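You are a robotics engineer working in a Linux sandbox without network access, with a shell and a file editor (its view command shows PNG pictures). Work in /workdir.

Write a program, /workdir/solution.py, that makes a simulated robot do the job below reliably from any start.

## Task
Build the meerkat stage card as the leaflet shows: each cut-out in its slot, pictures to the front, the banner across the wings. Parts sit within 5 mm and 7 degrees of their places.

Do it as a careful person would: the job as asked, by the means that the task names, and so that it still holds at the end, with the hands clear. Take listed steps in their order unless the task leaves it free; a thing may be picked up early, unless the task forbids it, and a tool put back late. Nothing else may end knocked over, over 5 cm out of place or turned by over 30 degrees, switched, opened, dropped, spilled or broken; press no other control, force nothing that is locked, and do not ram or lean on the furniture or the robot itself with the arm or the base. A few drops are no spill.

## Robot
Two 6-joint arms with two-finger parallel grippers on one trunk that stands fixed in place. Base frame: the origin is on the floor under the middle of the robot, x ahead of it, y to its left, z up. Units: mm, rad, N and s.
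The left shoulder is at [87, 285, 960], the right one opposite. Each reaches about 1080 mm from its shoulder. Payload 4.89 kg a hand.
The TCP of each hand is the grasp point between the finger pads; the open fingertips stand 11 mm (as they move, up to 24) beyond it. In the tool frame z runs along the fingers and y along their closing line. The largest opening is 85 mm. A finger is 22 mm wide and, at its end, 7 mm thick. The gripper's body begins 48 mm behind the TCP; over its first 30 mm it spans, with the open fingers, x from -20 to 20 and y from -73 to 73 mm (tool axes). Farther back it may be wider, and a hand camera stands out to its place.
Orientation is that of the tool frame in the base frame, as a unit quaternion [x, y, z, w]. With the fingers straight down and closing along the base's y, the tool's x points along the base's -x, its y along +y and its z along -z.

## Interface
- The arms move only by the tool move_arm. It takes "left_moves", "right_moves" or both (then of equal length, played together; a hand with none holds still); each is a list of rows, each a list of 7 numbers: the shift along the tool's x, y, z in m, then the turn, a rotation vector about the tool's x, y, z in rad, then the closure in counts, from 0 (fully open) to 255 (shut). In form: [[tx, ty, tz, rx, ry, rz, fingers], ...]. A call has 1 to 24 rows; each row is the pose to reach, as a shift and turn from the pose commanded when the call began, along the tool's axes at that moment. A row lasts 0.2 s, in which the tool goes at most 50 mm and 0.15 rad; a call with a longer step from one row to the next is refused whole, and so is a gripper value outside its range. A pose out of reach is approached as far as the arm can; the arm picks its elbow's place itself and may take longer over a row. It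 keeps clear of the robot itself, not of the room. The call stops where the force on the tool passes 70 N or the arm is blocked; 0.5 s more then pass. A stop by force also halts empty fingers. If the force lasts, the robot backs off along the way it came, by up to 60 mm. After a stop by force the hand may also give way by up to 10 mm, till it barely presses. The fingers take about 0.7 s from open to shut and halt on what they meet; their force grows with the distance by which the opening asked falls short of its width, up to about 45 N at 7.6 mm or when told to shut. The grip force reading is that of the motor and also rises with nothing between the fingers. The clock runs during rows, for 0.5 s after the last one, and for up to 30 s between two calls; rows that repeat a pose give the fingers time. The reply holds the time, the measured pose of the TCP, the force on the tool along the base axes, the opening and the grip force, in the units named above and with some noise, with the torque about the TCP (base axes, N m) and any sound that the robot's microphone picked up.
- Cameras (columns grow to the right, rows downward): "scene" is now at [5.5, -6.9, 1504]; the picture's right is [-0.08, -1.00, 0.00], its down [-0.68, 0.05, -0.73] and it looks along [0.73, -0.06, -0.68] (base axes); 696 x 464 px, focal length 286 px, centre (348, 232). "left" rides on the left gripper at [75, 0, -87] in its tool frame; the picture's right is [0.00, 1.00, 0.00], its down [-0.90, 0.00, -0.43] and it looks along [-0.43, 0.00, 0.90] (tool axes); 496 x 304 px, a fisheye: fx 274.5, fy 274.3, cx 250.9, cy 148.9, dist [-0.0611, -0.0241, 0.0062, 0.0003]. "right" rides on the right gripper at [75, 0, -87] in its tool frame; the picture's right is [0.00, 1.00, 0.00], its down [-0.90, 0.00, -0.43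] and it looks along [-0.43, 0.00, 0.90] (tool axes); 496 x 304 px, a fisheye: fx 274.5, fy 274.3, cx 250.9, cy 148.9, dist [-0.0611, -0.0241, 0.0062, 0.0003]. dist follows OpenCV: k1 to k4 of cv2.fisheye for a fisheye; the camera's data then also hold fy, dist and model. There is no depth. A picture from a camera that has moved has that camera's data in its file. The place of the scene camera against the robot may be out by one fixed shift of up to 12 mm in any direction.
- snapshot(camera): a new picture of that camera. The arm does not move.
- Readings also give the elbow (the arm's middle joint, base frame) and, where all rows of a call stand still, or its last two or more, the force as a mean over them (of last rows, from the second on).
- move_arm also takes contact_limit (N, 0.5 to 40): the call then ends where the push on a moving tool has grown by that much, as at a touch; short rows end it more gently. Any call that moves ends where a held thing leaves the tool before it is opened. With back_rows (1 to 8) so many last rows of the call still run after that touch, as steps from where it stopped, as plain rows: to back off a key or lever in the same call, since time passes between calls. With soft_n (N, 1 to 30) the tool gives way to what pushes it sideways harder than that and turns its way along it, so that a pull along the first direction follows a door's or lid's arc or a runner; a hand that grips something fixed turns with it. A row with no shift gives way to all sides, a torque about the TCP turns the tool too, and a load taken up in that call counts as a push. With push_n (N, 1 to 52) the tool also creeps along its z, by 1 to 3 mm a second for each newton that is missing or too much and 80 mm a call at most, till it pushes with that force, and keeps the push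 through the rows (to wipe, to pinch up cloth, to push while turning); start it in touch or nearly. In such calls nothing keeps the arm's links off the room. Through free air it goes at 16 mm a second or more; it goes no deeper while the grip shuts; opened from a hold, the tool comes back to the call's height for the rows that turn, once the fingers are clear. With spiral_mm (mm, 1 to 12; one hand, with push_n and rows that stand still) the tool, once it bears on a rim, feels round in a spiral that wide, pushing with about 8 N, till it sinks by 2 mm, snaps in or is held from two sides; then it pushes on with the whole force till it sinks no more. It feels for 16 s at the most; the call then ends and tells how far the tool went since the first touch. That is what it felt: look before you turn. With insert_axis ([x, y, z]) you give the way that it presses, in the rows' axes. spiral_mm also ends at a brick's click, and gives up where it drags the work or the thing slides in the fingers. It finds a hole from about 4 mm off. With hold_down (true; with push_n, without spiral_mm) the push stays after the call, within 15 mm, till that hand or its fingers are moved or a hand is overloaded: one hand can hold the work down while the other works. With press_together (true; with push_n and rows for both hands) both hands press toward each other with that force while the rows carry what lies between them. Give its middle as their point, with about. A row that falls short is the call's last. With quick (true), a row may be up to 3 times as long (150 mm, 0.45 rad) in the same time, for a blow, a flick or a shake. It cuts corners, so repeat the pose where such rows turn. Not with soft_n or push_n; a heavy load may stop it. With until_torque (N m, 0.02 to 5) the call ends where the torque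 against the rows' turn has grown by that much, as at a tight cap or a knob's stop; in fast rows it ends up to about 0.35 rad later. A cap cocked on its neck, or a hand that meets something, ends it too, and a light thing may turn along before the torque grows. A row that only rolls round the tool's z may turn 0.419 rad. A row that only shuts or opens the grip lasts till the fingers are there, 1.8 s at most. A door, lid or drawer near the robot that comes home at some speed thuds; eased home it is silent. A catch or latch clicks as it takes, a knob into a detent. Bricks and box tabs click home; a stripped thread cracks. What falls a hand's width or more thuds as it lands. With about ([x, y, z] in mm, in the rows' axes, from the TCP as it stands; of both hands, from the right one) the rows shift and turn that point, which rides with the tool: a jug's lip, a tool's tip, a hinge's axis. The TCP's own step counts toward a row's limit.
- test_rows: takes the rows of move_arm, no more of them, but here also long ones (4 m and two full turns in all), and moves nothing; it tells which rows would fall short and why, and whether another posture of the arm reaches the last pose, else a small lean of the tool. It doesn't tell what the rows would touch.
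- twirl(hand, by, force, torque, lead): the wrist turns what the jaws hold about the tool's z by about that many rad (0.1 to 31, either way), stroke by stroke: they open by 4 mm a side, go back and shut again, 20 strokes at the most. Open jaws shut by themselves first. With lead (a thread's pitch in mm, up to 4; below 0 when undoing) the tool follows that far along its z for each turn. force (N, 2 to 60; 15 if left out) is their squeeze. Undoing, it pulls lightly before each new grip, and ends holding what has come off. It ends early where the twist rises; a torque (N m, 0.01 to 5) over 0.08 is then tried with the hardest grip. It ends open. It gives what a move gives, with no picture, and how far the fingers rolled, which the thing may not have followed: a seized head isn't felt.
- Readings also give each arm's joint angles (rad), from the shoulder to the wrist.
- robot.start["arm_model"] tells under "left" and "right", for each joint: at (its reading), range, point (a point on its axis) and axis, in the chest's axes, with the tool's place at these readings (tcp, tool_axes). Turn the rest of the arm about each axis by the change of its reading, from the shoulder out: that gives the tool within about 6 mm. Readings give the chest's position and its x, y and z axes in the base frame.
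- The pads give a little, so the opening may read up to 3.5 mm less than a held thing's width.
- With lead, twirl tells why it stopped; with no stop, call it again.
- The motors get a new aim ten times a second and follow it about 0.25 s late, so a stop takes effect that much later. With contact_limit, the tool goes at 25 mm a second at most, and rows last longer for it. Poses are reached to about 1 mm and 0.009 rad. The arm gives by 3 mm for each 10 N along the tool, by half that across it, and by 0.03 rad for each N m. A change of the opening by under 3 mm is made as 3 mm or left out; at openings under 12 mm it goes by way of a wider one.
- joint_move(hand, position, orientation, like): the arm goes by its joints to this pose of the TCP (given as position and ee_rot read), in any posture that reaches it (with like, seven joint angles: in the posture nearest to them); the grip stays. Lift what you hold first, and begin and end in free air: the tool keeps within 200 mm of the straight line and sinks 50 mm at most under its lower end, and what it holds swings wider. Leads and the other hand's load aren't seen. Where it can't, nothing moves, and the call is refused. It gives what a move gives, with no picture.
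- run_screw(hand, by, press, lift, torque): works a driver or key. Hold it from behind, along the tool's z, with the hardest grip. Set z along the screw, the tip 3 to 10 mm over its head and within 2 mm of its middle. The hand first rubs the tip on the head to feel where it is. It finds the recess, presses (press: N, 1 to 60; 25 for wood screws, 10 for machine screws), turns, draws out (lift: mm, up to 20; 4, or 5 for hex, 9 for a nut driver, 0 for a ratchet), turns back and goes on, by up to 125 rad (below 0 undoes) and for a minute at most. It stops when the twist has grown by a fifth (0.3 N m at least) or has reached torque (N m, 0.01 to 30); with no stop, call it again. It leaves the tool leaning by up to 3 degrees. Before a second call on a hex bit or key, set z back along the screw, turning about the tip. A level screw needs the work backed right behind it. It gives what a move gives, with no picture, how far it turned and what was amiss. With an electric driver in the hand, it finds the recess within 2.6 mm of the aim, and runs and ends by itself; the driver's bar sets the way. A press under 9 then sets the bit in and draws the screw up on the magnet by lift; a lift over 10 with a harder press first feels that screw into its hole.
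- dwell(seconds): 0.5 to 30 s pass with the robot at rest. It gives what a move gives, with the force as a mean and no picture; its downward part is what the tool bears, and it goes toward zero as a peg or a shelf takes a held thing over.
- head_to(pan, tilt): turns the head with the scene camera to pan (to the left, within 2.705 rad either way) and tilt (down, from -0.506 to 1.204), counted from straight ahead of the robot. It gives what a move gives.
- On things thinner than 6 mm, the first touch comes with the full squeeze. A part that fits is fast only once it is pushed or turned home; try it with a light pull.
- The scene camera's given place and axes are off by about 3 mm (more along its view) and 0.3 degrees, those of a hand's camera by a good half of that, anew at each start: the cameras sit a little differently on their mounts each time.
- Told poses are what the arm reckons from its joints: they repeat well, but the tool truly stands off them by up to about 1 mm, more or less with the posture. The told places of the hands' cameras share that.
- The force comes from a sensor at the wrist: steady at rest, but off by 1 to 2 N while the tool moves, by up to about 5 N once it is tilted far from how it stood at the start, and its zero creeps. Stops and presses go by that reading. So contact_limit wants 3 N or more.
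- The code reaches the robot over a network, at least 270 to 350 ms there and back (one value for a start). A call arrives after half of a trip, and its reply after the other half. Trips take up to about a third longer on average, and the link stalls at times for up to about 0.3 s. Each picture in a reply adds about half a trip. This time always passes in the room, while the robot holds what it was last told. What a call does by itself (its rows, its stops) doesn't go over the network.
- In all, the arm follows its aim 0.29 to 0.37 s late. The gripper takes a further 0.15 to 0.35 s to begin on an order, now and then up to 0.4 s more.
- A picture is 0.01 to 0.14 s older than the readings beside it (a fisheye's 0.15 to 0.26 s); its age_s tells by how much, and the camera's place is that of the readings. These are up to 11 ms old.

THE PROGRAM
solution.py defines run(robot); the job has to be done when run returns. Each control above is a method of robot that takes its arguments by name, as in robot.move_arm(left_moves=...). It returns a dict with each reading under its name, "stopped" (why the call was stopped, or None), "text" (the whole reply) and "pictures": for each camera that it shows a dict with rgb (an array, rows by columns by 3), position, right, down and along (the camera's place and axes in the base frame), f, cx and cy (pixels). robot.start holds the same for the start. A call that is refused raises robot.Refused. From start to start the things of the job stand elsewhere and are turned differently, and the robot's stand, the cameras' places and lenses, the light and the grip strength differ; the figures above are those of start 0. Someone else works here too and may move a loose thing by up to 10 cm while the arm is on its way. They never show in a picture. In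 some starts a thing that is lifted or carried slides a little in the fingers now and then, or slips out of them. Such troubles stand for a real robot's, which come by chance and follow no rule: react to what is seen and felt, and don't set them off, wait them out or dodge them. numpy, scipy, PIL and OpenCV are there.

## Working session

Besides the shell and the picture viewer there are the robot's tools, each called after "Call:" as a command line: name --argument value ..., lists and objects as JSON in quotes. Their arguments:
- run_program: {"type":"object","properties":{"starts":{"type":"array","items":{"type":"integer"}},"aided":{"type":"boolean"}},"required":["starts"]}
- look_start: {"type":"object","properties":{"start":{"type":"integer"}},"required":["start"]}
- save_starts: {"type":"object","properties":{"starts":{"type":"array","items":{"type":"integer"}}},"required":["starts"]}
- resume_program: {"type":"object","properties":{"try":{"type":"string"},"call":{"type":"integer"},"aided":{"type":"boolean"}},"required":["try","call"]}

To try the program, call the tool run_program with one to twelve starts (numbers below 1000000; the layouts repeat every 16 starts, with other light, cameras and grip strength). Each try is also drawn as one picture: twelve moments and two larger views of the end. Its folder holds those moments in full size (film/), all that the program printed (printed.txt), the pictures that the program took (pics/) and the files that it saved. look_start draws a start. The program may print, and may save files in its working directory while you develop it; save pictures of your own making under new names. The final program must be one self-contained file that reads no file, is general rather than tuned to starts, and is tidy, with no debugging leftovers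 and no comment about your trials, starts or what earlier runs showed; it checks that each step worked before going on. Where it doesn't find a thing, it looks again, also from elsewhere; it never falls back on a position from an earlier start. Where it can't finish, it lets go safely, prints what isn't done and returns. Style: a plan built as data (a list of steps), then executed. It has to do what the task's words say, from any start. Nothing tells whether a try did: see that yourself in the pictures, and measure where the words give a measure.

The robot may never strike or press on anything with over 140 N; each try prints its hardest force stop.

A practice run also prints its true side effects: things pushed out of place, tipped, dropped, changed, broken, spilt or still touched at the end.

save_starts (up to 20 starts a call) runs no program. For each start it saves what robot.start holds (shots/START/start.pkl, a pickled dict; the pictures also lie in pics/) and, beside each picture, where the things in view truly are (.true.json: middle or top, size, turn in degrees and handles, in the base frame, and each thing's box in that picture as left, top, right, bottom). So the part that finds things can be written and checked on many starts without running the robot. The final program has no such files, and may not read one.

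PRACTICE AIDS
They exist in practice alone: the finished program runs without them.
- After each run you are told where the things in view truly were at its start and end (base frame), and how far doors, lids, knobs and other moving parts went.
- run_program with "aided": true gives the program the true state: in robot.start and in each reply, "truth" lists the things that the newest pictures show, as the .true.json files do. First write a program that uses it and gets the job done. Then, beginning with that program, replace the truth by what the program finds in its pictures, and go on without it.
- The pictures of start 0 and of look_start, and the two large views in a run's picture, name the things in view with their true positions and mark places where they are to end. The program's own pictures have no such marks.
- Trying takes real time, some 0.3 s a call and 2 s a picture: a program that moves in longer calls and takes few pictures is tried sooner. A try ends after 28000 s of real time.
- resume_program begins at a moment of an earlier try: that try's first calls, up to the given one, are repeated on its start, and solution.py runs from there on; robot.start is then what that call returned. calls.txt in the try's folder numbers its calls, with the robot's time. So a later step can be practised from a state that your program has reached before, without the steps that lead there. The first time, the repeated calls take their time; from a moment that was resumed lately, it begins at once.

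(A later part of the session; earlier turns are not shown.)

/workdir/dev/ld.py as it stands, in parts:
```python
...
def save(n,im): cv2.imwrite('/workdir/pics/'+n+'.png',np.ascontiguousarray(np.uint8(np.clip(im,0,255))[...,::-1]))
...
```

```bash
cd /workdir && grep -v " mv " runs/027_start212/dev.txt | cut -c1-200 | grep -E "!!|TROUBLE|==" 
```

```text
[51 114s] == take sky left lean 40 tips [ 0.5 97.6] cam 1.0 merit -2.4
[57 134s] !! sabotage sky
[60 140s] TROUBLE the sky slipped out of the fingers
[74 172s] !! guess 0.2 0.94 [878.62 147.4  760.26] [ 0.  0. -1.]
[86 213s] !! guess 0.43 0.96 [878.36 147.54 760.26] [-0. -0. -1.]
[86 213s] !! true [[[879.0, 148.0, 759.0], -87.0, 90]]
[91 251s] TROUBLE the fingers can't get at the sky where it lies
[105 282s] !! rescue width 3.0 tip 1 fingers [-0.    0.07 -1.  ] tips [ 16.43 100.16   0.  ]
[105 282s] == take sky left lean 0 tips [ 16.4 100.2] cam 1.0 merit -6.11
[111 300s] TROUBLE the fingers missed the sky
[125 332s] !! guess 0.11 0.61 [897.18 376.95 760.26] [ 0. -0. -1.]
[137 371s] !! guess 0.17 0.54 [929.27 344.9  760.26] [-0.  0. -1.]
[137 371s] !! true [[[800.0, 58.0, 759.0], -90.0, 90]]
[149 418s] !! guess 0.17 0.53 [929.41 345.21 760.26] [-0. -0. -1.]
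[161 457s] !! guess 0.17 0.52 [929.27 345.03 760.26] [ 0.  0. -1.]
[161 457s] !! true [[[800.0, 58.0, 759.0], -90.0, 90]]
[173 502s] !! guess 0.08 0.65 [897.18 376.82 760.26] [ 0. -0. -1.]
[185 542s] !! guess 0.11 0.63 [896.92 376.68 760.26] [ 0. -0. -1.]
[185 542s] !! true [[[800.0, 58.0, 759.0], -90.0, 90]]
[197 587s] !! guess 0.16 0.68 [929.07 304.33 760.26] [-0.  0. -1.]
[209 626s] !! guess 0.18 0.64 [929.13 304.51 760.26] [-0. -0. -1.]
[209 626s] !! true [[[800.0, 58.0, 759.0], -90.0, 90]]
[221 673s] !! guess 0.11 0.32 [975.42 324.72 805.3 ] [-0.02  0.93 -0.37]
[221 673s] TROUBLE the sky is nowhere to be seen
[234 713s] !! guess 0.17 0.54 [929.05 305.   760.26] [-0. -0. -1.]
[246 752s] !! guess 0.19 0.56 [928.99 304.86 760.26] [-0.  0. -1.]
[246 752s] !! true [[[800.0, 58.0, 759.0], -90.0, 90]]
[258 797s] !! guess 0.17 0.53 [929.25 344.96 760.26] [-0.  0. -1.]
[270 837s] !! guess 0.18 0.52 [929.18 344.78 760.26] [-0.  0. -1.]
[270 837s] !! true [[[800.0, 58.0, 759.0], -90.0, 90]]
[282 881s] !! guess 0.09 0.65 [897.25 377.02 760.26] [ 0. -0. -1.]
[294 919s] !! guess 0.15 0.61 [929.35 345.1  760.26] [-0.  0. -1.]
[294 919s] !! true [[[800.0, 58.0, 759.0], -90.0, 90]]
[306 962s] !! guess 0.18 0.68 [928.9  304.61 760.26] [-0.  0. -1.]
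[318 1001s] !! guess 0.2 0.65 [928.98 304.63 760.26] [ 0. -0. -1.]
[318 1001s] !! true [[[800.0, 58.0, 759.0], -90.0, 90]]
[330 1046s] !! guess 0.19 -0.12 [929.19 353.66 760.26] [-0.  0. -1.]
[330 1046s] TROUBLE the sky can neither be gripped nor slid where it lies
[343 1087s] !! guess 0.2 0.61 [928.76 304.83 760.26] [ 0. -0. -1.]
[355 1124s] !! guess 0.2 0.61 [929.01 304.67 760.26] [ 0. -0. -1.]
[355 1124s] !! true [[[800.0, 58.0, 759.0], -90.0, 90]]
[367 1169s] !! guess 0.17 0.68 [928.96 304.55 760.26] [-0. -0. -1.]
[379 1207s] !! guess 0.18 0.64 [928.94 304.63 760.26] [-0. -0. -1.]
[379 1207s] !! true [[[800.0, 58.0, 759.0], -90.0, 90]]
[391 1252s] !! guess 0.17 0.64 [929.48 345.24 760.26] [-0.  0. -1.]
[403 1290s] !! guess 0.18 0.56 [929.4  345.05 760.26] [-0.  0. -1.]
[403 1290s] !! true [[[800.0, 58.0, 759.0], -90.0, 90]]
[415 1336s] !! guess 0.09 0.89 [800.05  57.95 760.26] [ 0.  0. -1.]
[427 1375s] !! guess 0.49 0.88 [799.92  58.06 760.26] [ 0.  0. -1.]
[427 1375s] !! true [[[800.0, 58.0, 759.0], -90.0, 90]]
[427 1375s] !! rescue width 3.0 tip -1 fingers [ 0.77 -0.64 -0.  ] tips [  4.35 108.83   0.  ]
[427 1375s] == take sky right lean 40 tips [  4.3 108.8] cam 1.0 merit -11.08
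[434 1421s] == pass sky left lean 140 tips [ 6.7 -4.5] cam -1.0 merit -1.99
[446 1466s] == pass sky right lean 80 tips [-81.5  52.5] cam -1.0 merit -5.36
[457 1502s] == pass sky left lean 20 tips [-89.6  85.8] cam 1.0 merit -6.36
[462 1518s] == pass sky left lean 0 tips [-1.5 92.2] cam 1.0 merit 0.75
[473 1554s] == pass sky right lean -60 tips [77.4 59.4] cam -1.0 merit -4.06
```

```bash
cd /workdir && sed -n '/^\[91 /,/^\[125 /p' runs/027_start212/dev.txt | cut -c1-200; echo; sed -n '/^\[86 209s\] !! true/,/^\[156 /p' runs/027_start214/dev.txt | cut -c1-180
```

```text
[91 251s] TROUBLE the fingers can't get at the sky where it lies
      mv l 5 [788.7  49.9 857.9] err [-0.2  0.   0.4  0.   0.   0. ] f [ 0.2 -0.5 -0.6] gap 36.0  
      mv l 10 [652.9  50.3 934.2] err [ 0.3  0.3 -0.3 -2.7 -4.1  3.5] f [ 0.7 -0.8 -1. ] gap 36.0  
      mv l 1 [652.9  50.3 934.1] err [ 0.   0.  -0.1 -0.   2.4 -0. ] f [ 0.6 -1.  -0.9] gap 85.2  
      mv l 10 [704.  123.6 942.8] err [-0.  -0.4 -0.2  0.6 -1.4 -5.8] f [ 0.2  0.  -0.1] gap 85.2  
      mv l 15 [813.8  97.8 969.7] err [-0.7  0.2  0.1  4.6  2.3  2.8] f [-0.1 -0.3 -0.1] gap 85.2  
      mv l 20 [763.4  60.9 975.9] err [ 0.5 -0.2 -0.  -2.3 -7.7 -1.7] f [1.1 0.8 0.5] gap 85.2  
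      mv l 20 [814.7   3.2 969.3] err [ 0.2  0.8 -0.3 -4.8  9.7  2.5] f [0.2 0.4 0.3] gap 85.2  
      mv l 15 [704.1 -24.5 942.4] err [ 0.1 -0.5 -0.6  5.4 -5.5  4.1] f [ 1.  -0.6 -0.5] gap 85.2  
[105 282s] card sky 0.05 0.96 [-38.38   0.81   0.02   0.14  -0.   -66.28]
[105 282s] !! rescue width 3.0 tip 1 fingers [-0.    0.07 -1.  ] tips [ 16.43 100.16   0.  ]
[105 282s] == take sky left lean 0 tips [ 16.4 100.2] cam 1.0 merit -6.11
      mv l 1 [704.1 -24.4 942.4] err [0.  0.1 0.  0.  0.  0. ] f [ 0.4 -0.6 -0.6] gap 20.1  
      mv l 15 [930.5 335.  915.8] err [ 1.5 -1.  -0.4  2.1  0.  -6.1] f [ 0.3 -1.2 -0.9] gap 20.1  
      mv l 11 [952.  338.  877.1] err [-0.2 -0.5 -0.5 -6.4  2.4  3.4] f [-0.1 -0.8 -0.8] gap 20.1 {'contact_limit': 8} 
      mv l 1 [952.  338.  877.2] err [0.  0.  0.1 0.  0.  0. ] f [-0.3 -1.  -0.6] gap 0.0  
      mv l 1 [952.  338.  877.2] err [0. 0. 0. 0. 0. 0.] f [-0.2 -1.  -0.7] gap 20.1  
      mv l 8 [928.8 336.  916.5] err [-0.2  0.   0.3  2.1  0.  -6.1] f [ 0.4 -1.2 -1.3] gap 20.1  
[111 300s] TROUBLE the fingers missed the sky
      mv l 5 [928.9 336.2 966.2] err [ 0.1  0.2 -0.3  0.   0.   0. ] f [ 0.1 -1.2 -1.4] gap 20.1  
      mv l 16 [822.8 358.9 934.5] err [-0.6 -0.6  0.  -1.2  2.2  5.9] f [ 0.6 -0.7 -0.4] gap 20.1  
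      mv l 1 [822.8 358.8 934.5] err [ 0.  -0.1  0.  -2.  -0.  -0.4] f [ 0.7 -0.7 -0.5] gap 84.8  
      mv l 10 [875.  433.7 942.9] err [ 0.1  0.2 -0.1  5.8 -3.  -0.7] f [ 0.  -0.5 -0.2] gap 84.8  
      mv l 15 [930.5 408.3 969.8] err [ 0.7  0.4  0.2  0.2  1.9 -0. ] f [ 0.1 -0.4 -0.3] gap 84.8  
      mv l 20 [847.8 366.6 975.9] err [-0.2 -0.2 -0.  -4.  -1.7  0.5] f [1.5 0.5 0.5] gap 84.8  
      mv l 20 [920.1 319.4 970.4] err [-0.4 -0.1  0.8  2.1 -1.9  0.2] f [-0.1  0.1  0.1] gap 84.8  
      mv l 15 [875.3 285.5 942.5] err [ 0.4 -0.  -0.5  4.5 -1.4 -0.1] f [ 0.3 -0.8 -0.4] gap 84.8  
[125 332s] card sky 0.13 0.14 [-33.7   25.78  -0.01  -4.73  -0.    -4.56]

[86 209s] !! true [[[913.0, 120.0, 759.0], -137.0, 90]]
      mv l 1 [858.1  48.8 933.4] err [0.  0.1 0.  0.  0.  0. ] f [-0.3  1.1 -0.7] gap 36.0  
      mv l 11 [890.8  87.2 810.4] err [-0.4  0.6 -0.4 -3.6  3.6 -4.4] f [-0.3  0.2 -0.5] gap 36.3  
      mv l 14 [891.9  86.6 785.9] err [ 0.7 -0.  11.1  4.4 -2.3 -3.6] f [-0.2 -0.2  1.2] gap 36.3 {'contact_limit': 4} stopped in row 11 (left hand): the force on the tool changed 
      mv l 19 [800.9 -83.7 785.5] err [ 1.9 -0.2 -0.4  2.  -4.   0.2] f [0.3 2.2 5.8] gap 36.9 {'push_n': 4} 
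      mv l 6 [800.2 -83.9 806.7] err [-0.7 -0.2 -3.8 -2.   4.  -0.2] f [-0.1 -0.2  0.2] gap 36.3  
[91 246s] TROUBLE the fingers can't get at the sky where it lies
      mv l 5 [800.5 -84.1 856.9] err [ 0.3 -0.2  0.2  0.   0.   0. ] f [-0.3  0.  -0.5] gap 36.3  
      mv l 24 [ 600.1  357.7 1016.6] err [-1.5 -0.2 -0.1 -4.7  0.9  6.6] f [-0.1 -0.5 -0.2] gap 36.3  
      mv l 7 [ 560.3  449.5 1050.1] err [ 0.1 -0.5  0.1  4.   0.  -4. ] f [ 0.3 -0.2  0. ] gap 36.3  
      mv r 15 [681.7 -49.6 934. ] err [ 0.5  0.6  0.  -0.4  2.2  2. ] f [ 1.   0.  -1.2] gap 85.2  
      mv r 10 [732.3  22.9 942.6] err [-0.4 -0.9  0.   3.4 -4.5 -3.4] f [ 1.1 -0.1 -0.8] gap 85.2  
      mv r 15 [835.4  -6.5 968.6] err [ 0.1  0.2 -0.5  0.1  1.8  4.4] f [-0.7 -0.5  0.3] gap 85.2  
      mv r 20 [768.3 -71.8 976. ] err [ 0.2  0.6  0.5 -2.5  2.2 -3.7] f [ 0.  -0.6  1.1] gap 85.2  
      mv r 20 [843.1 -98.4 969.3] err [ 0.  -0.6  0.2  0.4 -0.8  2.9] f [-0.3 -0.2 -0.2] gap 85.2  
      mv r 15 [ 732.5 -123.7  942.8] err [-0.2  0.5  0.2 -4.2 -0.1 -3.4] f [0.4 0.  0.2] gap 85.2  
[106 284s] card sky 0.32 0.38 [-7.23 -0.17  0.1   7.01  0.   -9.  ]
[106 284s] card sky 0.2 0.34 [  -8.43   19.83   -0.09   15.53   -1.09 -132.38]
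[106 284s] !! guess 0.31 0.82 [830.5  -37.2  759.76] [-0. -0. -1.]
      mv r 8 [722.4 -59.6 933.6] err [-0.6  0.5 -0.4  3.6 -1.7 -0.3] f [ 0.6  0.2 -0.6] gap 85.2  
      mv r 10 [751.8   4.6 933.2] err [ 0.2 -0.2  0.2  2.7  0.4  4.4] f [-0.1 -0.1 -0.5] gap 85.2  
      mv r 15 [839.   -1.2 931.8] err [ 0.  -0.6 -0.3 -3.  -2.7 -0.1] f [-0.4 -0.7  0.3] gap 85.2  
      mv r 20 [776.3 -63.9 936.5] err [ 0.3  0.2  0.4 -3.1  5.6 -4.8] f [-0.4 -0.3  1.2] gap 85.2  
      mv r 20 [852.6 -66.5 932. ] err [-0.5  0.7 -0.1  6.7 -2.6  4.2] f [ 0.  -0.5  0. ] gap 85.2  
      mv r 15 [ 775.6 -107.3  933.6] err [ 0.1  0.4  0.6 -1.8  2.7 -2.7] f [ 0.4 -0.2  0. ] gap 85.2  
[118 325s] !! guess 0.33 0.81 [830.49 -37.12 759.76] [-0. -0. -1.]
[118 325s] !! true [[[829.0, -37.0, 759.0], -138.0, 90]]
      mv r 15 [ 560.  -450.4 1049.7] err [-0.2 -0.4 -0.3  0.  -4.   0. ] f [-0.5 -0.2  0.2] gap 85.2  
      mv l 24 [789.1  34.2 844.5] err [ 0.5 -0.1  0.8  2.3  0.9 -2. ] f [ 0.  -0.7  0.2] gap 36.3  
      mv l 6 [826.7 -34.  808.9] err [ 0.   0.9 -0.4 -5.3 -1.8  2.5] f [ 0.3 -0.5  0. ] gap 36.3  
      mv l 14 [826.6 -35.1 786. ] err [-0.1 -0.2 12.7  3.5 -0.1  3.2] f [ 0.4 -0.8  0.3] gap 36.3 {'contact_limit': 4} stopped in row 11 (left hand): the force on the tool changed 
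      mv l 10 [741.6 -51.7 785.7] err [ 1.9 -0.  -0.3 -3.  -5.4 -0.6] f [2.5 0.9 6.3] gap 36.3 {'push_n': 4} 
      mv l 6 [741.3 -51.9 806.3] err [-0.3 -0.2 -4.4  1.5  4.3 -1.7] f [-0.1 -0.3 -0.5] gap 36.3  
[124 367s] TROUBLE the fingers can't get at the sky where it lies
      mv l 5 [741.2 -51.8 856.3] err [-0.1  0.1  0.   0.   0.   0. ] f [-0.7  0.4 -1. ] gap 36.3  
      mv l 24 [ 573.3  411.8 1035.1] err [-0.8  0.4  0.  -0.6  0.6  2.1] f [ 0.4  0.  -0.6] gap 36.3  
      mv l 4 [ 561.   449.6 1050.2] err [ 0.8 -0.4  0.2  2.  -2.  -2. ] f [ 0.5 -0.2 -1. ] gap 36.3  
      mv r 14 [603.4 -50.1 933.9] err [-0.8  0.1 -0.1 -2.7  2.2  3.5] f [ 0.5  0.2 -1.1] gap 85.2  
      mv r 10 [656.3  23.9 942.5] err [ 0.6  0.  -0.1  1.5  2.7 -1.6] f [-0.2  0.2 -0.7] gap 85.2  
      mv r 15 [765.7  -2.5 970.3] err [-0.4  0.   1.2 -1.  -3.6 -0.2] f [-0.5  0.   0.5] gap 85.2  
      mv r 20 [736.2 -50.3 974.7] err [-0.1 -0.1 -0.8  3.4  4.2 -4.5] f [-0.6 -0.4  1.5] gap 85.2  
      mv r 20 [766.5 -98.2 970. ] err [ 0.4 -0.4  0.9  1.  -3.5  3. ] f [-0.1  0.6  0.2] gap 85.2  
      mv r 15 [ 656.  -124.1  942.1] err [ 0.3  0.1 -0.5  1.2 -4.7  1.2] f [0.2 0.2 0.4] gap 85.2  
[139 404s] card sky 0.1 0.13 [-38.15  12.56   0.01   0.05  -0.   -26.37]
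[139 404s] card sky 0.18 0.32 [ -28.93    6.51   -0.22   -2.56    0.18 -130.05]
[139 404s] !! guess 0.48 0.92 [758.84 -42.86 759.76] [-0. -0. -1.]
      mv r 8 [651.1 -65.5 933.8] err [-0.2  0.2 -0.2 -4.9  3.7 -2. ] f [ 0.4  0.2 -0.6] gap 85.2  
      mv r 10 [679.7  -1.6 932.9] err [-0.2 -0.7 -0.1 -0.4  3.2  1.9] f [ 0.1  0.4 -1. ] gap 85.2  
      mv r 15 [767.7  -6.  932.6] err [ 0.4  0.2  0.5  2.6 -3.3 -0.1] f [-0.4 -0.2  0.6] gap 85.2  
      mv r 20 [758.3 -42.5 935.9] err [ 0.1  0.5 -0.2 -3.2 -2.4  3.4] f [-0.2 -0.1  1.1] gap 85.2  
      mv r 20 [781.1 -73.4 932.1] err [-0.4 -0.5  0.   5.1  2.6 -4.9] f [-0.3  0.1  0.3] gap 85.2  
      mv r 15 [ 704.  -112.9  933.5] err [ 0.2  0.4  0.5 -4.7 -1.5  2.1] f [ 0.3  0.  -0.1] gap 85.2  
[151 443s] !! guess 0.49 0.96 [758.82 -42.82 759.76] [-0. -0. -1.]
[151 443s] !! true [[[758.0, -43.0, 759.0], -111.0, 90]]
[151 443s] !! rescue width 3.0 tip -1 fingers [ 0.76 -0.65  0.  ] tips [ -0.08 107.6    0.  ]
[151 443s] == take sky right lean 20 tips [ -0.1 107.6] cam 1.0 merit -10.62
      mv r 1 [ 704.  -112.9  933.5] err [0. 0. 0. 0. 0. 0.] f [ 0.3  0.  -0.2] gap 19.5  
      mv r 11 [659.5  16.3 794.2] err [-0.7  0.3  0.3  2.6  5.5 -4.9] f [ 2.6  1.4 -3.1] gap 19.5  
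      mv r 12 [690.2  -9.1 771. ] err [ 0.8  0.1  0.2  2.  -2.2  3.7] f [ 2.2  1.8 -3.2] gap 19.5 {'contact_limit': 8} 
      mv r 1 [690.2  -9.  771. ] err [ 0.   0.1  0.  -8.3 -5.7  1.4] f [ 2.7  1.9 -2.3] gap 7.8  
      mv r 19 [689.9  -9.9 871.6] err [-0.3 -0.9 -0.1  6.7  5.  -1.8] f [ 2.8  1.  -4.1] gap 2.8  
[156 481s] == pass sky left lean -70 tips [73.2 99.6] cam -1.0 merit -4.17
```

View /workdir/runs/027_start214/film.png

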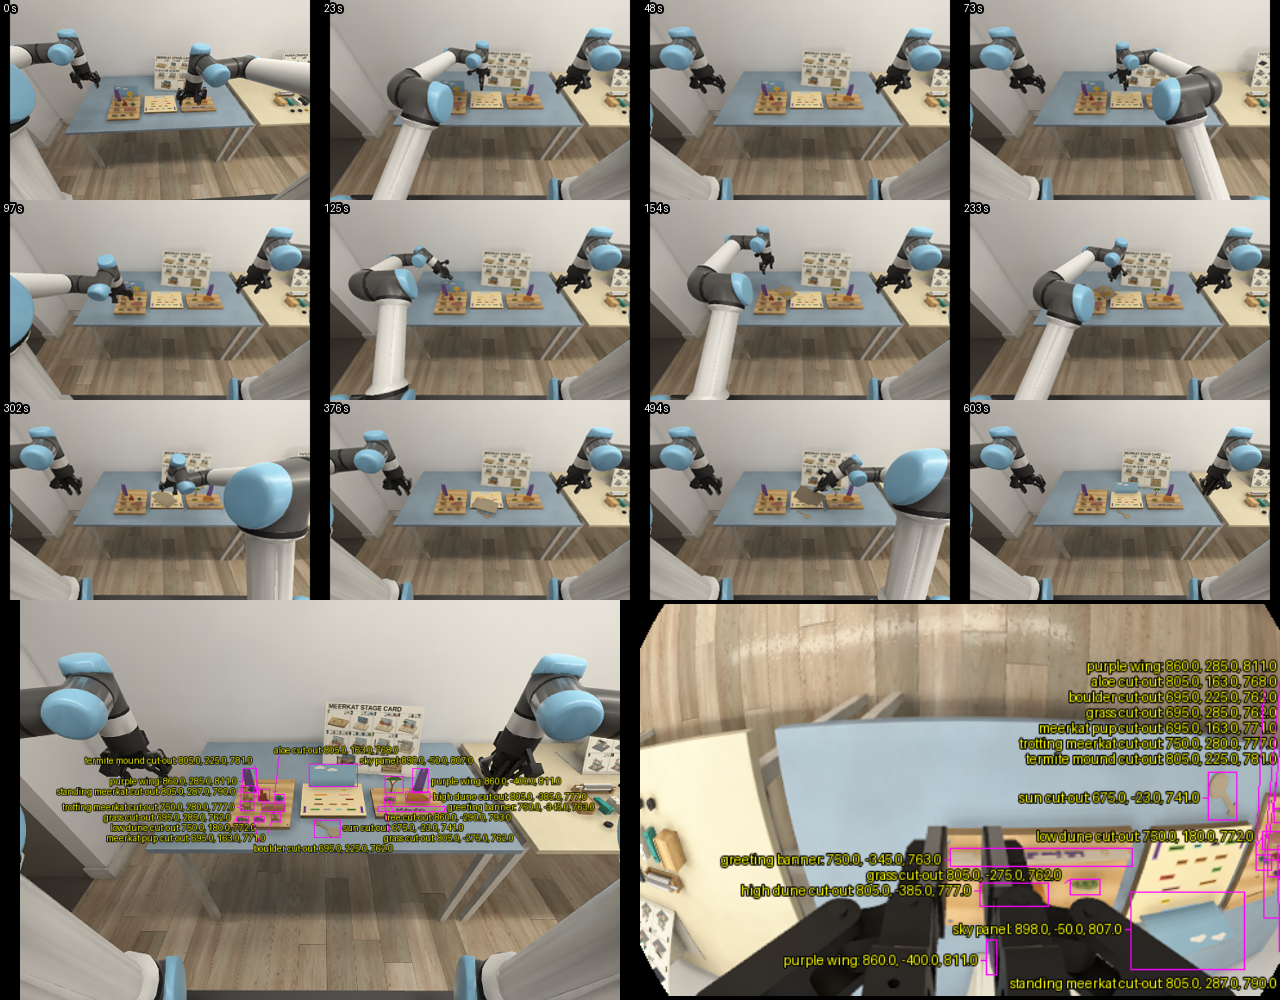

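```bash
cd /workdir && python3 - <<'E'
from PIL import Image
ims=[Image.open(f'runs/027_start214/film/{n}.png').convert('RGB') for n in ('06_154s','07_233s','08_302s','09_376s')]
w,h=ims[0].size; print(w,h)
out=Image.new('RGB',(1400,900))
for i,im in enumerate(ims):
    c=im.crop((int(w*.3),int(h*.33),int(w*.72),int(h*.68))).resize((700,450),Image.LANCZOS)
    out.paste(c,((i%2)*700,(i//2)*450))
out.save('pics/a.png')
E
ls runs/027_start214/pics | head -80
```

```text
640 400
000_left.json
000_left.png
000_right.json
000_right.png
000_scene.json
000_scene.png
006_scene.json
006_scene.png
009_left.json
009_left.png
011_left.json
011_left.png
014_left.json
014_left.png
016_left.json
016_left.png
019_left.json
019_left.png
023_left.json
023_left.png
026_left.json
026_left.png
030_right.json
030_right.png
033_right.json
033_right.png
035_right.json
035_right.png
038_right.json
038_right.png
040_right.json
040_right.png
044_right.json
044_right.png
047_right.json
047_right.png
051_left.json
051_left.png
054_left.json
054_left.png
056_left.json
056_left.png
059_left.json
059_left.png
063_right.json
063_right.png
065_right.json
065_right.png
068_right.json
068_right.png
070_right.json
070_right.png
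088_left.json
088_left.png
090_left.json
090_left.png
093_left.json
093_left.png
095_left.json
095_left.png
098_left.json
098_left.png
100_left.json
100_left.png
103_left.json
103_left.png
105_left.json
105_left.png
107_left.json
107_left.png
110_left.json
110_left.png
112_left.json
112_left.png
114_left.json
114_left.png
127_right.json
127_right.png
129_right.json
129_right.png
```

View /workdir/pics/a.png

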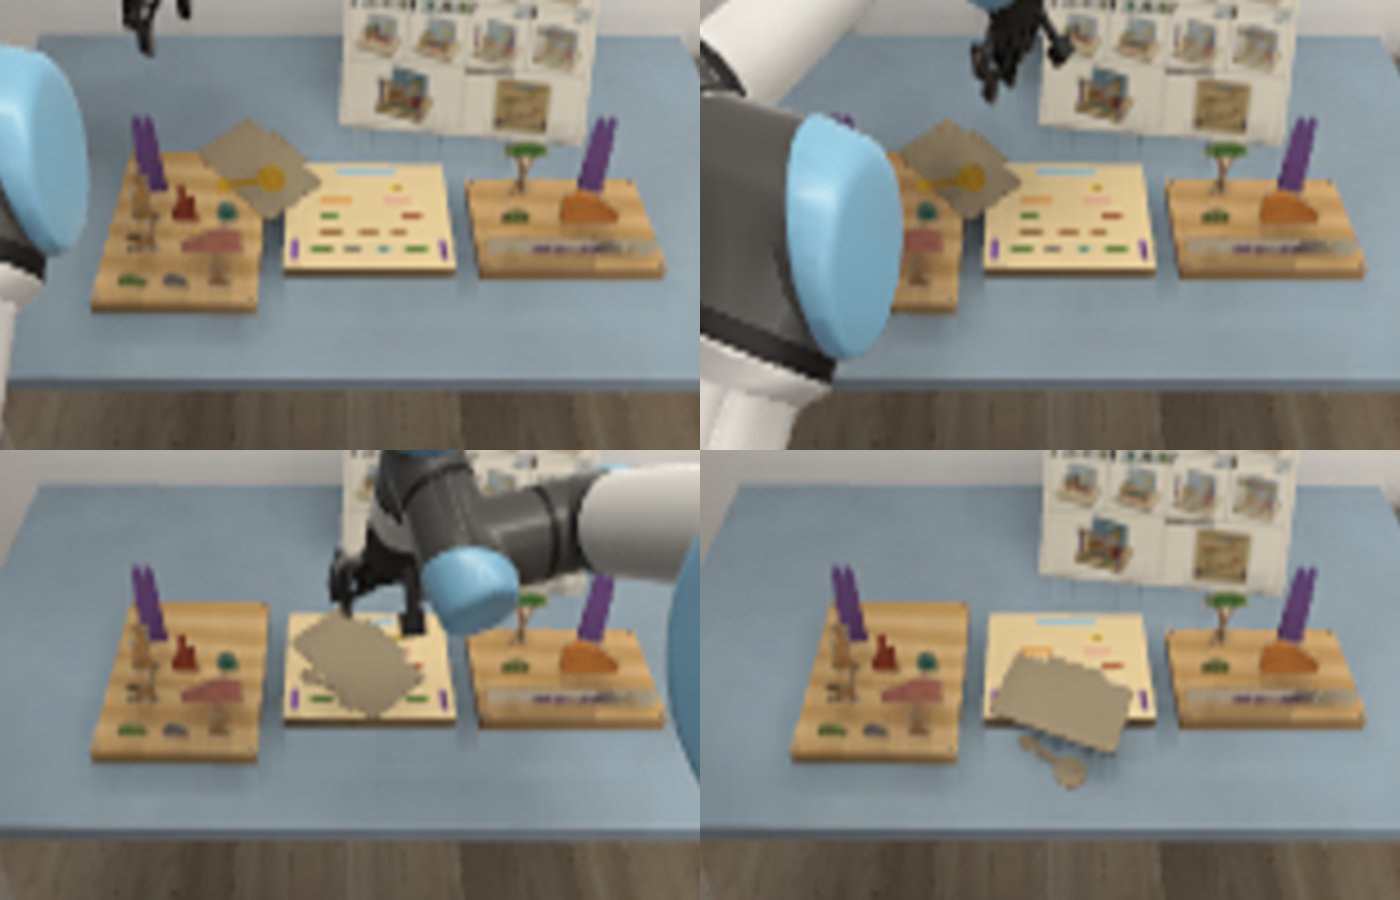

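```bash
cd /workdir && cat src/c_view.py
```

```text
# ------------------------------------------------------------------- vision

def tint_of(colours):
    return np.log((colours[..., ::2] + 8) / (colours[..., 1:2] + 8))


class View:
    """A picture, the place of its camera and the things that may block the sight."""

    def __init__(self, picture, mount=np.eye(4), white=(0, 0), blockers=NOTHING):
        axes = np.column_stack([picture[name] for name in ("right", "down", "along")])
        self.frame = pose(picture["position"], Rotation.from_matrix(axes).as_matrix()) @ mount
        self.focal = np.array([picture["f"], picture.get("fy", picture["f"])])
        self.centre = np.array([picture["cx"], picture["cy"]])
        self.fisheye = picture.get("dist")
        self.image = np.float32(picture["rgb"])
        self.white, self.blockers = np.array(white), blockers

    def project(self, points):
        """The pixels of points that are given in the camera's frame."""
        side = np.hypot(points[..., 0], points[..., 1]) + 1e-9
        angle = np.minimum(np.arctan2(side, points[..., 2]), 1.3)
        if self.fisheye is None:
            radius = np.tan(angle)
        else:
            radius = angle * np.polyval([*self.fisheye[::-1], 1], angle ** 2)
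        return points[..., :2] * (radius / side)[..., None] * self.focal + self.centre

    def pixels(self, points):
        return self.project(apply(inverse(self.frame), points))

    def shows(self, pixels, border=2):
        size = np.array(self.image.shape[1::-1]) - 1
        inside = ((pixels > border) & (pixels < size - border)).all(-1)
        if self.fisheye is not None:
            inside &= np.linalg.norm(pixels - self.centre, axis=-1) < 0.49 * size[0] - border
        return inside

    def colours(self, pixels):
        return cv2.remap(self.image, np.float32(pixels), None, cv2.INTER_CUBIC).clip(0, None)

    def free_range(self, known):
        """For each pixel, how far the sight reaches before it meets one of the known points."""
        ranges = np.float32(5000 * self.shows(np.dstack(np.indices(self.image.shape[:2])[::-1])))
        points = np.vstack([known, self.blockers])
        spans, pixels = np.linalg.norm(points - self.frame[:3, 3], axis=1), np.int32(np.round(self.pixels(points)))
        for span, pixel in sorted(zip(spans, pixels.tolist()), reverse=True):
            cv2.circle(ranges, pixel, round(min(3.5 * self.focal[0] / span, 30)), span, -1)
        return ranges


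def edges_in(colours):
    """Squared, a slope tells an edge's direction whichever side is the brighter."""
    slope = cv2.Sobel(colours, -1, 1, 0) + 1j * cv2.Sobel(colours, -1, 0, 1)
    return (slope ** 2).sum(2) / ((np.abs(slope) ** 2).sum(2) + 60 ** 2)


def likeness(tints, tint):
    return np.exp(-((tints - np.float32(tint)) ** 2).sum(-1) / (2 * 0.2 ** 2))


def strangeness(views, surfaces):
    """For the pixels of each view, from -1 to 1: how unlike it is to the surface behind it, given by its outline."""
    labels = np.zeros((len(views), *views[0].image.shape[:2]), np.uint8)
    for (image, view), (label, outline) in product(zip(labels, views), enumerate(surfaces, 1)):
        cv2.fillPoly(image, [np.int32(np.round(view.pixels(outline)))], label)
    images = np.array([cv2.GaussianBlur(view.image, None, 0.8) for view in views])
    colours = np.concatenate([tint_of(images) / 0.09, np.log(images.sum(3, keepdims=True) + 24) / 0.4], 3)
    result = np.zeros(labels.shape, np.float32)
    for label in np.unique(labels[labels > 0]):
        own = colours[labels == label]
        result[labels == label] = 1 - 2 * np.exp(-0.5 * ((own - np.median(own, 0)) ** 2).sum(1))
    return result


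def hidden(eye, points, blockers):
    """Which points have a blocker in the line of sight."""
    distance = np.linalg.norm(points - eye, axis=1)
    others = np.float32(blockers - eye)
    along = others @ np.float32((points - eye) / distance[:, None]).T
    aside = (others ** 2).sum(1)[:, None] - along ** 2
    return ((aside < 4.5 ** 2) & (along > 25) & (along < distance - 1)).any(0)


def right_side(view, card, frame, blockers):
    """About -1 to 1: whether a view has the side of the card that it should; the face has a tint or dark lines."""
    points, eye = apply(frame, card.inside), view.frame[:3, 3]
    pixels = view.pixels(points)
    pixels = pixels[view.shows(pixels) & ~hidden(eye, points, np.vstack([view.blockers, blockers]))]
    facing = unit(eye - points.mean(0)) @ frame[:3, 2]
    if len(pixels) < 60 or abs(facing) < 0.3 or card.shape.two_faced:
        return 0.0
    brightness = np.log(cv2.GaussianBlur(view.image.sum(2), None, 0.6) + 24)
    lines = cv2.morphologyEx(brightness, cv2.MORPH_BLACKHAT, np.ones((4, 4)))
    lines = cv2.remap(lines, np.float32(pixels[None]), None, cv2.INTER_LINEAR)
    tints = tint_of(view.colours(pixels[None])) - view.white
    printed = min(5 * (np.quantile(lines, 0.96) - np.median(lines)) - 0.25, 0.3)
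    return np.sign(facing) * (printed + np.mean(likeness(tints, card.whole.tint) - likeness(tints, BACK_TINT)))


@dataclass
class Match:
    frame: np.ndarray
    score: float


class Sweep:
    """Pictures drawn onto parallel planes of a frame, to slide patterns over them."""

    def __init__(self, views, frame, low, high, spacing, depths=(0.0,)):
        self.frame, self.low, self.spacing, self.depths = frame, np.array(low), spacing, depths
        grid = np.stack(np.meshgrid(*[np.arange(a, b, spacing) for a, b in zip(low, high)]), -1)
        self.edges = np.zeros((len(depths), *grid.shape[:2]), np.complex64)
        self.tints = np.zeros((*self.edges.shape, 2), np.float32)
        for k, depth in enumerate(depths):
            points = apply(frame, np.dstack([grid, np.full(grid.shape[:2], depth)]))
            seen = np.full(grid.shape[:2], 1e-6, np.float32)
            for view in views:
                pixels = view.pixels(points)
                shown, colours = view.shows(pixels), view.colours(pixels)
                self.edges[k] += shown * edges_in(colours)
                self.tints[k] += shown[..., None] * (tint_of(colours) - view.white)
                seen += shown
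            self.edges[k] /= np.maximum(seen, 0.6 * len(views))
            self.tints[k] /= seen[..., None]

    def forget(self, pattern, frame):
        """Wipes out a thing that has been found, so that its like can be found too."""
        u, _, depth = apply(inverse(self.frame), frame[:3, 3])
        columns = self.low[0] + self.spacing * np.arange(self.edges.shape[2])
        near = np.ix_(np.abs(self.depths - depth) < 14, np.arange(self.edges.shape[1]),
                      np.abs(columns - u) < np.abs(pattern.points[:, 0]).max() + 3)
        self.edges[near], self.tints[near] = 0, np.inf

    def best(self, pattern, angles=(0.0,), rows=None, tint_weight=0.5):
        """The best place of the pattern; rows bounds its v."""
        alike = likeness(self.tints, pattern.tint)
        best = Match(self.frame, -np.inf)
        for angle in angles:
            spin = np.exp(1j * angle)
            cells = [np.round((group @ (1, 1j)) * spin / self.spacing) for group in (pattern.points, pattern.inner)]
            cells = [np.column_stack([group.real, group.imag]).astype(int) for group in cells]
            first = -np.vstack(cells).min(0)
            last = self.edges.shape[:0:-1] - np.vstack(cells).max(0)
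            if rows is not None:
                bounds = np.round((np.array(rows) - self.low[1]) / self.spacing).astype(int)
                first[1], last[1] = max(first[1], bounds[0]), min(last[1], bounds[1] + 1)
            if (last <= first).any():
                continue

            def under(volume, cell):
                return volume[:, first[1] + cell[1]:last[1] + cell[1], first[0] + cell[0]:last[0] + cell[0]]

            ways = np.complex64(np.conj((pattern.normals @ (1, 1j)) * spin) ** 2)
            score = sum((under(self.edges, cell) * way).real for cell, way in zip(cells[0], ways)) / len(ways)
            if tint_weight:
                score += tint_weight * (sum(under(alike, cell) for cell in cells[1]) / len(cells[1]) - 0.5)
            k, row, column = np.unravel_index(score.argmax(), score.shape)
            if score.max() > best.score:
                u, v = self.low + (first + (column, row)) * self.spacing
                best = Match(self.frame @ shift(u, v, self.depths[k] - pattern.front, angle), score.max())
        return best


def search_near(views, pattern, frame, window, angles, spacing=1.5, depths=(0.0,), tint_weight=0.5):
    """Slides and turns a pattern in its plane, by up to window from a guessed frame."""
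    spun = np.concatenate([(pattern.points @ (1, 1j)) * np.exp(1j * angle) for angle in angles])
    low = np.array([spun.real.min(), spun.imag.min()]) - window
    high = np.array([spun.real.max(), spun.imag.max()]) + window
    sweep = Sweep(views, frame, low, high, spacing, np.add(depths, pattern.front))
    return sweep.best(pattern, angles, tint_weight=tint_weight)


def varied(scores, turns, middles):
    """Orders tries by their scores, without near doubles and less well where many crowd together."""
    order = np.argsort(-scores)[:8000]
    kinds = np.hstack([middles / 12, 1.5 * turns[:, :, 1], 1.5 * turns[:, :, 2]])[order]
    order = order[np.sort(np.unique(np.round(kinds), axis=0, return_index=True)[1])]
    crowds = defaultdict(count)
    rivals = [next(crowds[tuple(spot)]) for spot in np.round(middles[order, :2] / 50).tolist()]
    return order[np.argsort(0.05 * np.log1p(rivals) - scores[order])]


@dataclass
class Scenery:
    """What is known to be in the pictures."""
    known: np.ndarray       # points whose edges and colours are explained
    solid: np.ndarray       # points that only block the sight
    surfaces: list          # outlines of plain surfaces, the lowest first
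    ground: object          # gives the height of what lies under points


class Space:
    """The unexplained edges and colours of several views, gathered in a box, to find a card in any pose."""
    CELLS = 1200000
    TRIES = 200000

    def __init__(self, views, card, low, high, scenery):
        self.card, self.low = card, low
        self.spacing = max(2.0, np.cbrt(np.prod(high - low) / self.CELLS))
        self.eyes = np.array([view.frame[:3, 3] for view in views])
        axes = [np.arange(a, b, self.spacing, np.float32) for a, b in zip(low, high)]
        grid = np.stack(np.meshgrid(*axes, indexing="ij"), -1)
        self.size, self.points = grid.shape[:3], grid.reshape(-1, 3)
        self.heights = self.points[:, 2] - scenery.ground(self.points)
        self.edges = np.zeros((len(self.points), 3, 3), np.float32)     # d @ edges @ d: support for a tangent d
        self.tints = np.zeros((len(self.points), len(views), 2), np.float32)    # likeness to the back, the face
        self.filled = np.zeros(len(self.points), np.float32)                    # how far the views agree on that
        strange = strangeness(views, scenery.surfaces)
        seen = sum(self._gather(k, view, strange[k], scenery) for k, view in enumerate(views))
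        total = np.float32(0.6 * seen + 0.4 * len(views))
        self.edges /= total[:, None, None]
        self.filled /= total
        self.edges[self.heights < -2] = -0.4 * np.eye(3)
        shell = ((self.points < low + self.spacing / 2) | (self.points >= high - self.spacing)).any(1)
        self.edges[shell], self.tints[shell], self.filled[shell] = -0.1 * np.eye(3), 0, 0

    def _gather(self, k, view, strange, scenery):
        """Adds a view, and tells how much it counts at each point."""
        pixels = np.float32(view.pixels(self.points)).reshape(self.size[0], -1, 2)
        rays = self.points - self.eyes[k]
        to_known, to_solid = (cv2.remap(view.free_range(points), pixels, None, cv2.INTER_NEAREST).ravel()
                              - np.linalg.norm(rays, axis=1) for points in (scenery.known, scenery.solid))
        unexplained = (to_solid > 0) & (to_known > 1000)
        weight = 0.6 * ((to_solid > 0) & (to_known > 2)) + 0.4 * unexplained
        edges, tints = edges_in(view.image), tint_of(view.image) - view.white
        back, face = (np.float32(likeness(tints, side.tint)) for side in (self.card.outline, self.card.whole))
        maps = cv2.GaussianBlur(np.float32(np.dstack([edges.real, edges.imag, back, face])), None, 1.0)
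        values = cv2.remap(maps, pixels, None, cv2.INTER_LINEAR).reshape(-1, 4) * weight[:, None]
        self.filled += unexplained * cv2.remap(np.maximum(strange, face - 1.4), pixels, None, cv2.INTER_LINEAR).ravel()
        self.tints[:, k], edges = values[:, 2:], values[:, 0] - 1j * values[:, 1]
        active = np.abs(edges) > 0.03
        right = unit(np.cross(view.frame[:3, 1], rays[active]))
        across = np.complex64((right + 1j * np.cross(unit(rays[active]), right)) * np.sqrt(edges[active, None]))
        self.edges[active] -= (across[:, :, None] * across[:, None]).real
        return weight

    def _cells(self, points, turns, places):
        cells = np.rint((points @ turns.transpose(0, 2, 1) + (places - self.low)[:, None]) / self.spacing)
        return np.ravel_multi_index(np.moveaxis(cells.astype(int), -1, 0), self.size, mode="clip")

    def _likeness(self, cells, turns, places):
        """Of these cells to that side of the card which each view has."""
        facing = np.einsum("nvi,ni->nv", unit(self.eyes - places[:, None]), turns[:, :, 2])
        back, face = self.tints[cells].mean(1).transpose(2, 0, 1)
        return (facing * np.where(facing > 0, face, -back)).mean(1)

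    def support(self, turns, places, thinning=1):
        """How well each of these frames of the card agrees with the views, and with resting on something."""
        def along(pattern):
            cells = self._cells(flat(pattern.points[::thinning]), turns, places)
            tangents = np.float32(np.cross(UP, flat(pattern.normals[::thinning])) @ turns.transpose(0, 2, 1))
            return cells, np.einsum("npi,npij,npj->n", tangents, self.edges[cells], tangents) / cells.shape[1]

        outline = self.card.outline
        rim, edges = along(outline)
        if self.card.shape.margin:
            edges += 0.7 * along(self.card.whole)[1].clip(0)
        inner, around = (self._cells(flat(points), turns, places) for points in (
            outline.inner[::thinning], (outline.points + 6 * outline.normals)[::3 * thinning]))
        return (edges + 0.4 * self._likeness(inner, turns, places) - 0.32 * self._likeness(around, turns, places)
                + 0.3 * self.filled[inner].mean(1) - 0.09 * self.filled[around].mean(1)
                - 0.008 * (self.heights[rim].min(1) - 3).clip(0, 10))

    def support_of(self, frame):
        return self.support(frame[None, :3, :3], frame[None, :3, 3])[0]

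    def guesses(self):
        """Lays the card against strong edges at random, and shakes the best tries into place."""
        random = np.random.default_rng(0)
        points, normals = flat(self.card.outline.points), flat(self.card.outline.normals)
        tangents, middle = np.cross(UP, normals), self.card.middle
        radius = np.linalg.norm(points - middle, axis=1).mean()
        promise = (self.edges ** 2).sum((1, 2)) * (self.heights > -2) * self.tints.max(2).mean(1)
        strong = np.argsort(-promise * np.exp(2 * self.filled))[:20000]
        strengths, directions = np.linalg.eigh(self.edges[strong])
        weights = np.float64(strengths[:, 2].clip(1e-3)) ** 3
        seeds = random.choice(len(strong), self.TRIES, p=weights / weights.sum())
        own = random.choice(len(points), self.TRIES)
        along = directions[seeds, :, 2] * random.choice((-1, 1), (self.TRIES, 1))
        face = random.normal(size=along.shape) * np.where(random.random((self.TRIES, 1)) < 0.25, (0.01, 0.01, 1), 1)
        face = unit(np.cross(along, np.cross(along, face)))
        turns = (along[:, :, None] * tangents[own, None] + face[:, :, None] * UP
                 + np.cross(along, face)[:, :, None] * normals[own, None])
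        places = self.points[strong[seeds]] - np.einsum("nij,nj->ni", turns, points[own])
        scores = np.hstack([self.support(*batch, 4) for batch in zip(np.split(turns, 40), np.split(places, 40))])
        for age, (number, size) in enumerate(np.geomspace((2000, 3), (24, 0.4), 60)):
            if age % 15 == 14:
                flipped = (turns[:, None] @ HALF_TURNS).reshape(-1, 3, 3)
                turns, places = flipped, (places + turns @ middle).repeat(4, 0) - flipped @ middle
                scores = self.support(turns, places, 2)
            best = varied(scores, turns, places + turns @ middle)[:int(number)].repeat(8)
            own = random.choice(len(points), len(best))
            shape = (2, len(best), 1)       # now and then it rolls round one of its edges, or slides along it
            bold = random.normal(0, 0.4 * radius, shape) * (random.random(shape) < 0.25) * tangents[own]
            spin, slide = (random.normal(0, 0.7 * size, bold.shape) + bold) * (np.arange(len(best)) % 8 > 0)[:, None]
            pivots = places[best] + np.einsum("nij,nj->ni", turns[best], points[own] + slide)
            turns = turns[best] @ turn(spin / radius)
            places = pivots - np.einsum("nij,nj->ni", turns, points[own])
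            scores = self.support(turns, places, 2)
            best = scores.reshape(-1, 8).argmax(1) + np.arange(0, len(scores), 8)
            turns, places, scores = turns[best], places[best], scores[best]
        return [pose(places[k], turns[k]) for k in varied(scores, turns, places + turns @ middle)]


def degrees(limit, step):
    return np.radians(np.arange(-limit, limit + step / 2, step))


class Marks:
    """Where a view has the edges of a pattern, looked for within some pixels of a guess."""

    def __init__(self, view, camera, pattern, frame, reach, blockers):
        self.view = view
        points = pattern.seen_from(apply(inverse(frame), camera[:3, 3]))
        local = inverse(camera) @ frame
        pixels = view.project(apply(local, points))
        shown = view.shows(pixels, reach + 3)
        shown[shown] = ~hidden(camera[:3, 3], apply(frame, points[shown]), np.vstack([view.blockers, blockers]))
        self.points, self.normals, pixels = points[shown], flat(pattern.normals[shown]), pixels[shown]
        along = view.project(apply(local, self.points + np.cross(UP, self.normals))) - pixels
        self.across = along[:, ::-1] * (1, -1) / np.linalg.norm(along, axis=1, keepdims=True)
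        self.pixels, self.found = pixels, np.zeros(len(pixels), bool)
        if len(pixels):
            steps = np.arange(-reach - 2, reach + 2.01, 0.5)
            profile = view.colours(pixels[:, None] + steps[:, None] * self.across[:, None])
            slope = np.linalg.norm(gaussian_filter1d(profile, 1.2, axis=1, order=1, mode="nearest"), axis=2)
            valley = gaussian_filter1d(profile.sum(2), 3, axis=1, order=2, mode="nearest")
            slope = np.where(np.broadcast_to(pattern.dark, shown.shape)[shown, None], valley, slope)
            before, here, after = slope[:, 3:-5], slope[:, 4:-4], slope[:, 5:-3]
            peaks = here * (here >= before) * (here > after) * np.exp(-0.5 * (steps[4:-4] / reach) ** 2)
            at = np.arange(len(pixels)), peaks.argmax(1)
            self.found = peaks[at] > 2
            fraction = (before[at] - after[at]) / np.minimum(before[at] - 2 * here[at] + after[at], -1e-6)
            self.pixels = pixels + (steps[4:-4][at[1]] + 0.25 * fraction.clip(-1, 1))[:, None] * self.across

    def misfit(self, local, growth):
        pixels = self.view.project(apply(local, self.points + growth * self.normals))
        return ((pixels - self.pixels) * self.across).sum(1)[self.found]


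def fit(views, pattern, frame, spread, reaches=(4, 2.5, 1.5), mount_spread=np.zeros(6), blockers=NOTHING):
    """Draws a pattern onto the edges in the views.

    The pattern may be a list, with one for each view.  spread tells how far the
    frame may be off (mm and mrad), mount_spread the same of the camera.  Returns
    the match, scored by the share of the edges in sight that agree with it, and
    the camera's correction.
    """
    scale = np.concatenate([spread, mount_spread, [0.4]])
    free = np.flatnonzero(scale)
    patterns = pattern if isinstance(pattern, list) else [pattern] * len(views)
    x = np.zeros(13)

    def misfit(x):
        thing, mount = frame @ small_move(x[:6]), small_move(x[6:12])
        return np.concatenate([m.misfit(inverse(m.view.frame @ mount) @ thing, x[12]) for m in marks])

    for reach in reaches:
        marks = [Marks(view, view.frame @ small_move(x[6:12]), pattern, frame @ small_move(x[:6]), reach, blockers)
                 for view, pattern in zip(views, patterns)]
        errors = misfit(x)
        slopes = np.column_stack([misfit(x + 0.01 * step) - errors for step in np.diag(scale)[free]]) / 0.01
        for _ in range(4):
            weighted = slopes.T / (1 + (3 * errors / reach) ** 2)
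            x[free] -= scale[free] * np.linalg.solve(weighted @ slopes + np.eye(len(free)),
                                                     weighted @ errors + x[free] / scale[free])
            errors = misfit(x)
    in_sight = np.vstack([m.normals[:, :2] for m in marks]) ** 2
    agreeing = in_sight[np.concatenate([m.found for m in marks])][np.abs(errors) < 1]
    overall = len(agreeing) / max(len(in_sight), 0.12 * len(patterns[0].points))
    each_way = (agreeing.sum(0) + 5 * overall) / (in_sight.sum(0) + 5)
    return Match(frame @ small_move(x[:6]), min(overall, *each_way)), small_move(x[6:12])


def levelled(frame, height=None):
    """A board's frame laid level."""
    return shift(*frame[:2, 3], frame[2, 3] if height is None else height, np.arctan2(frame[1, 0], frame[0, 0]))
```

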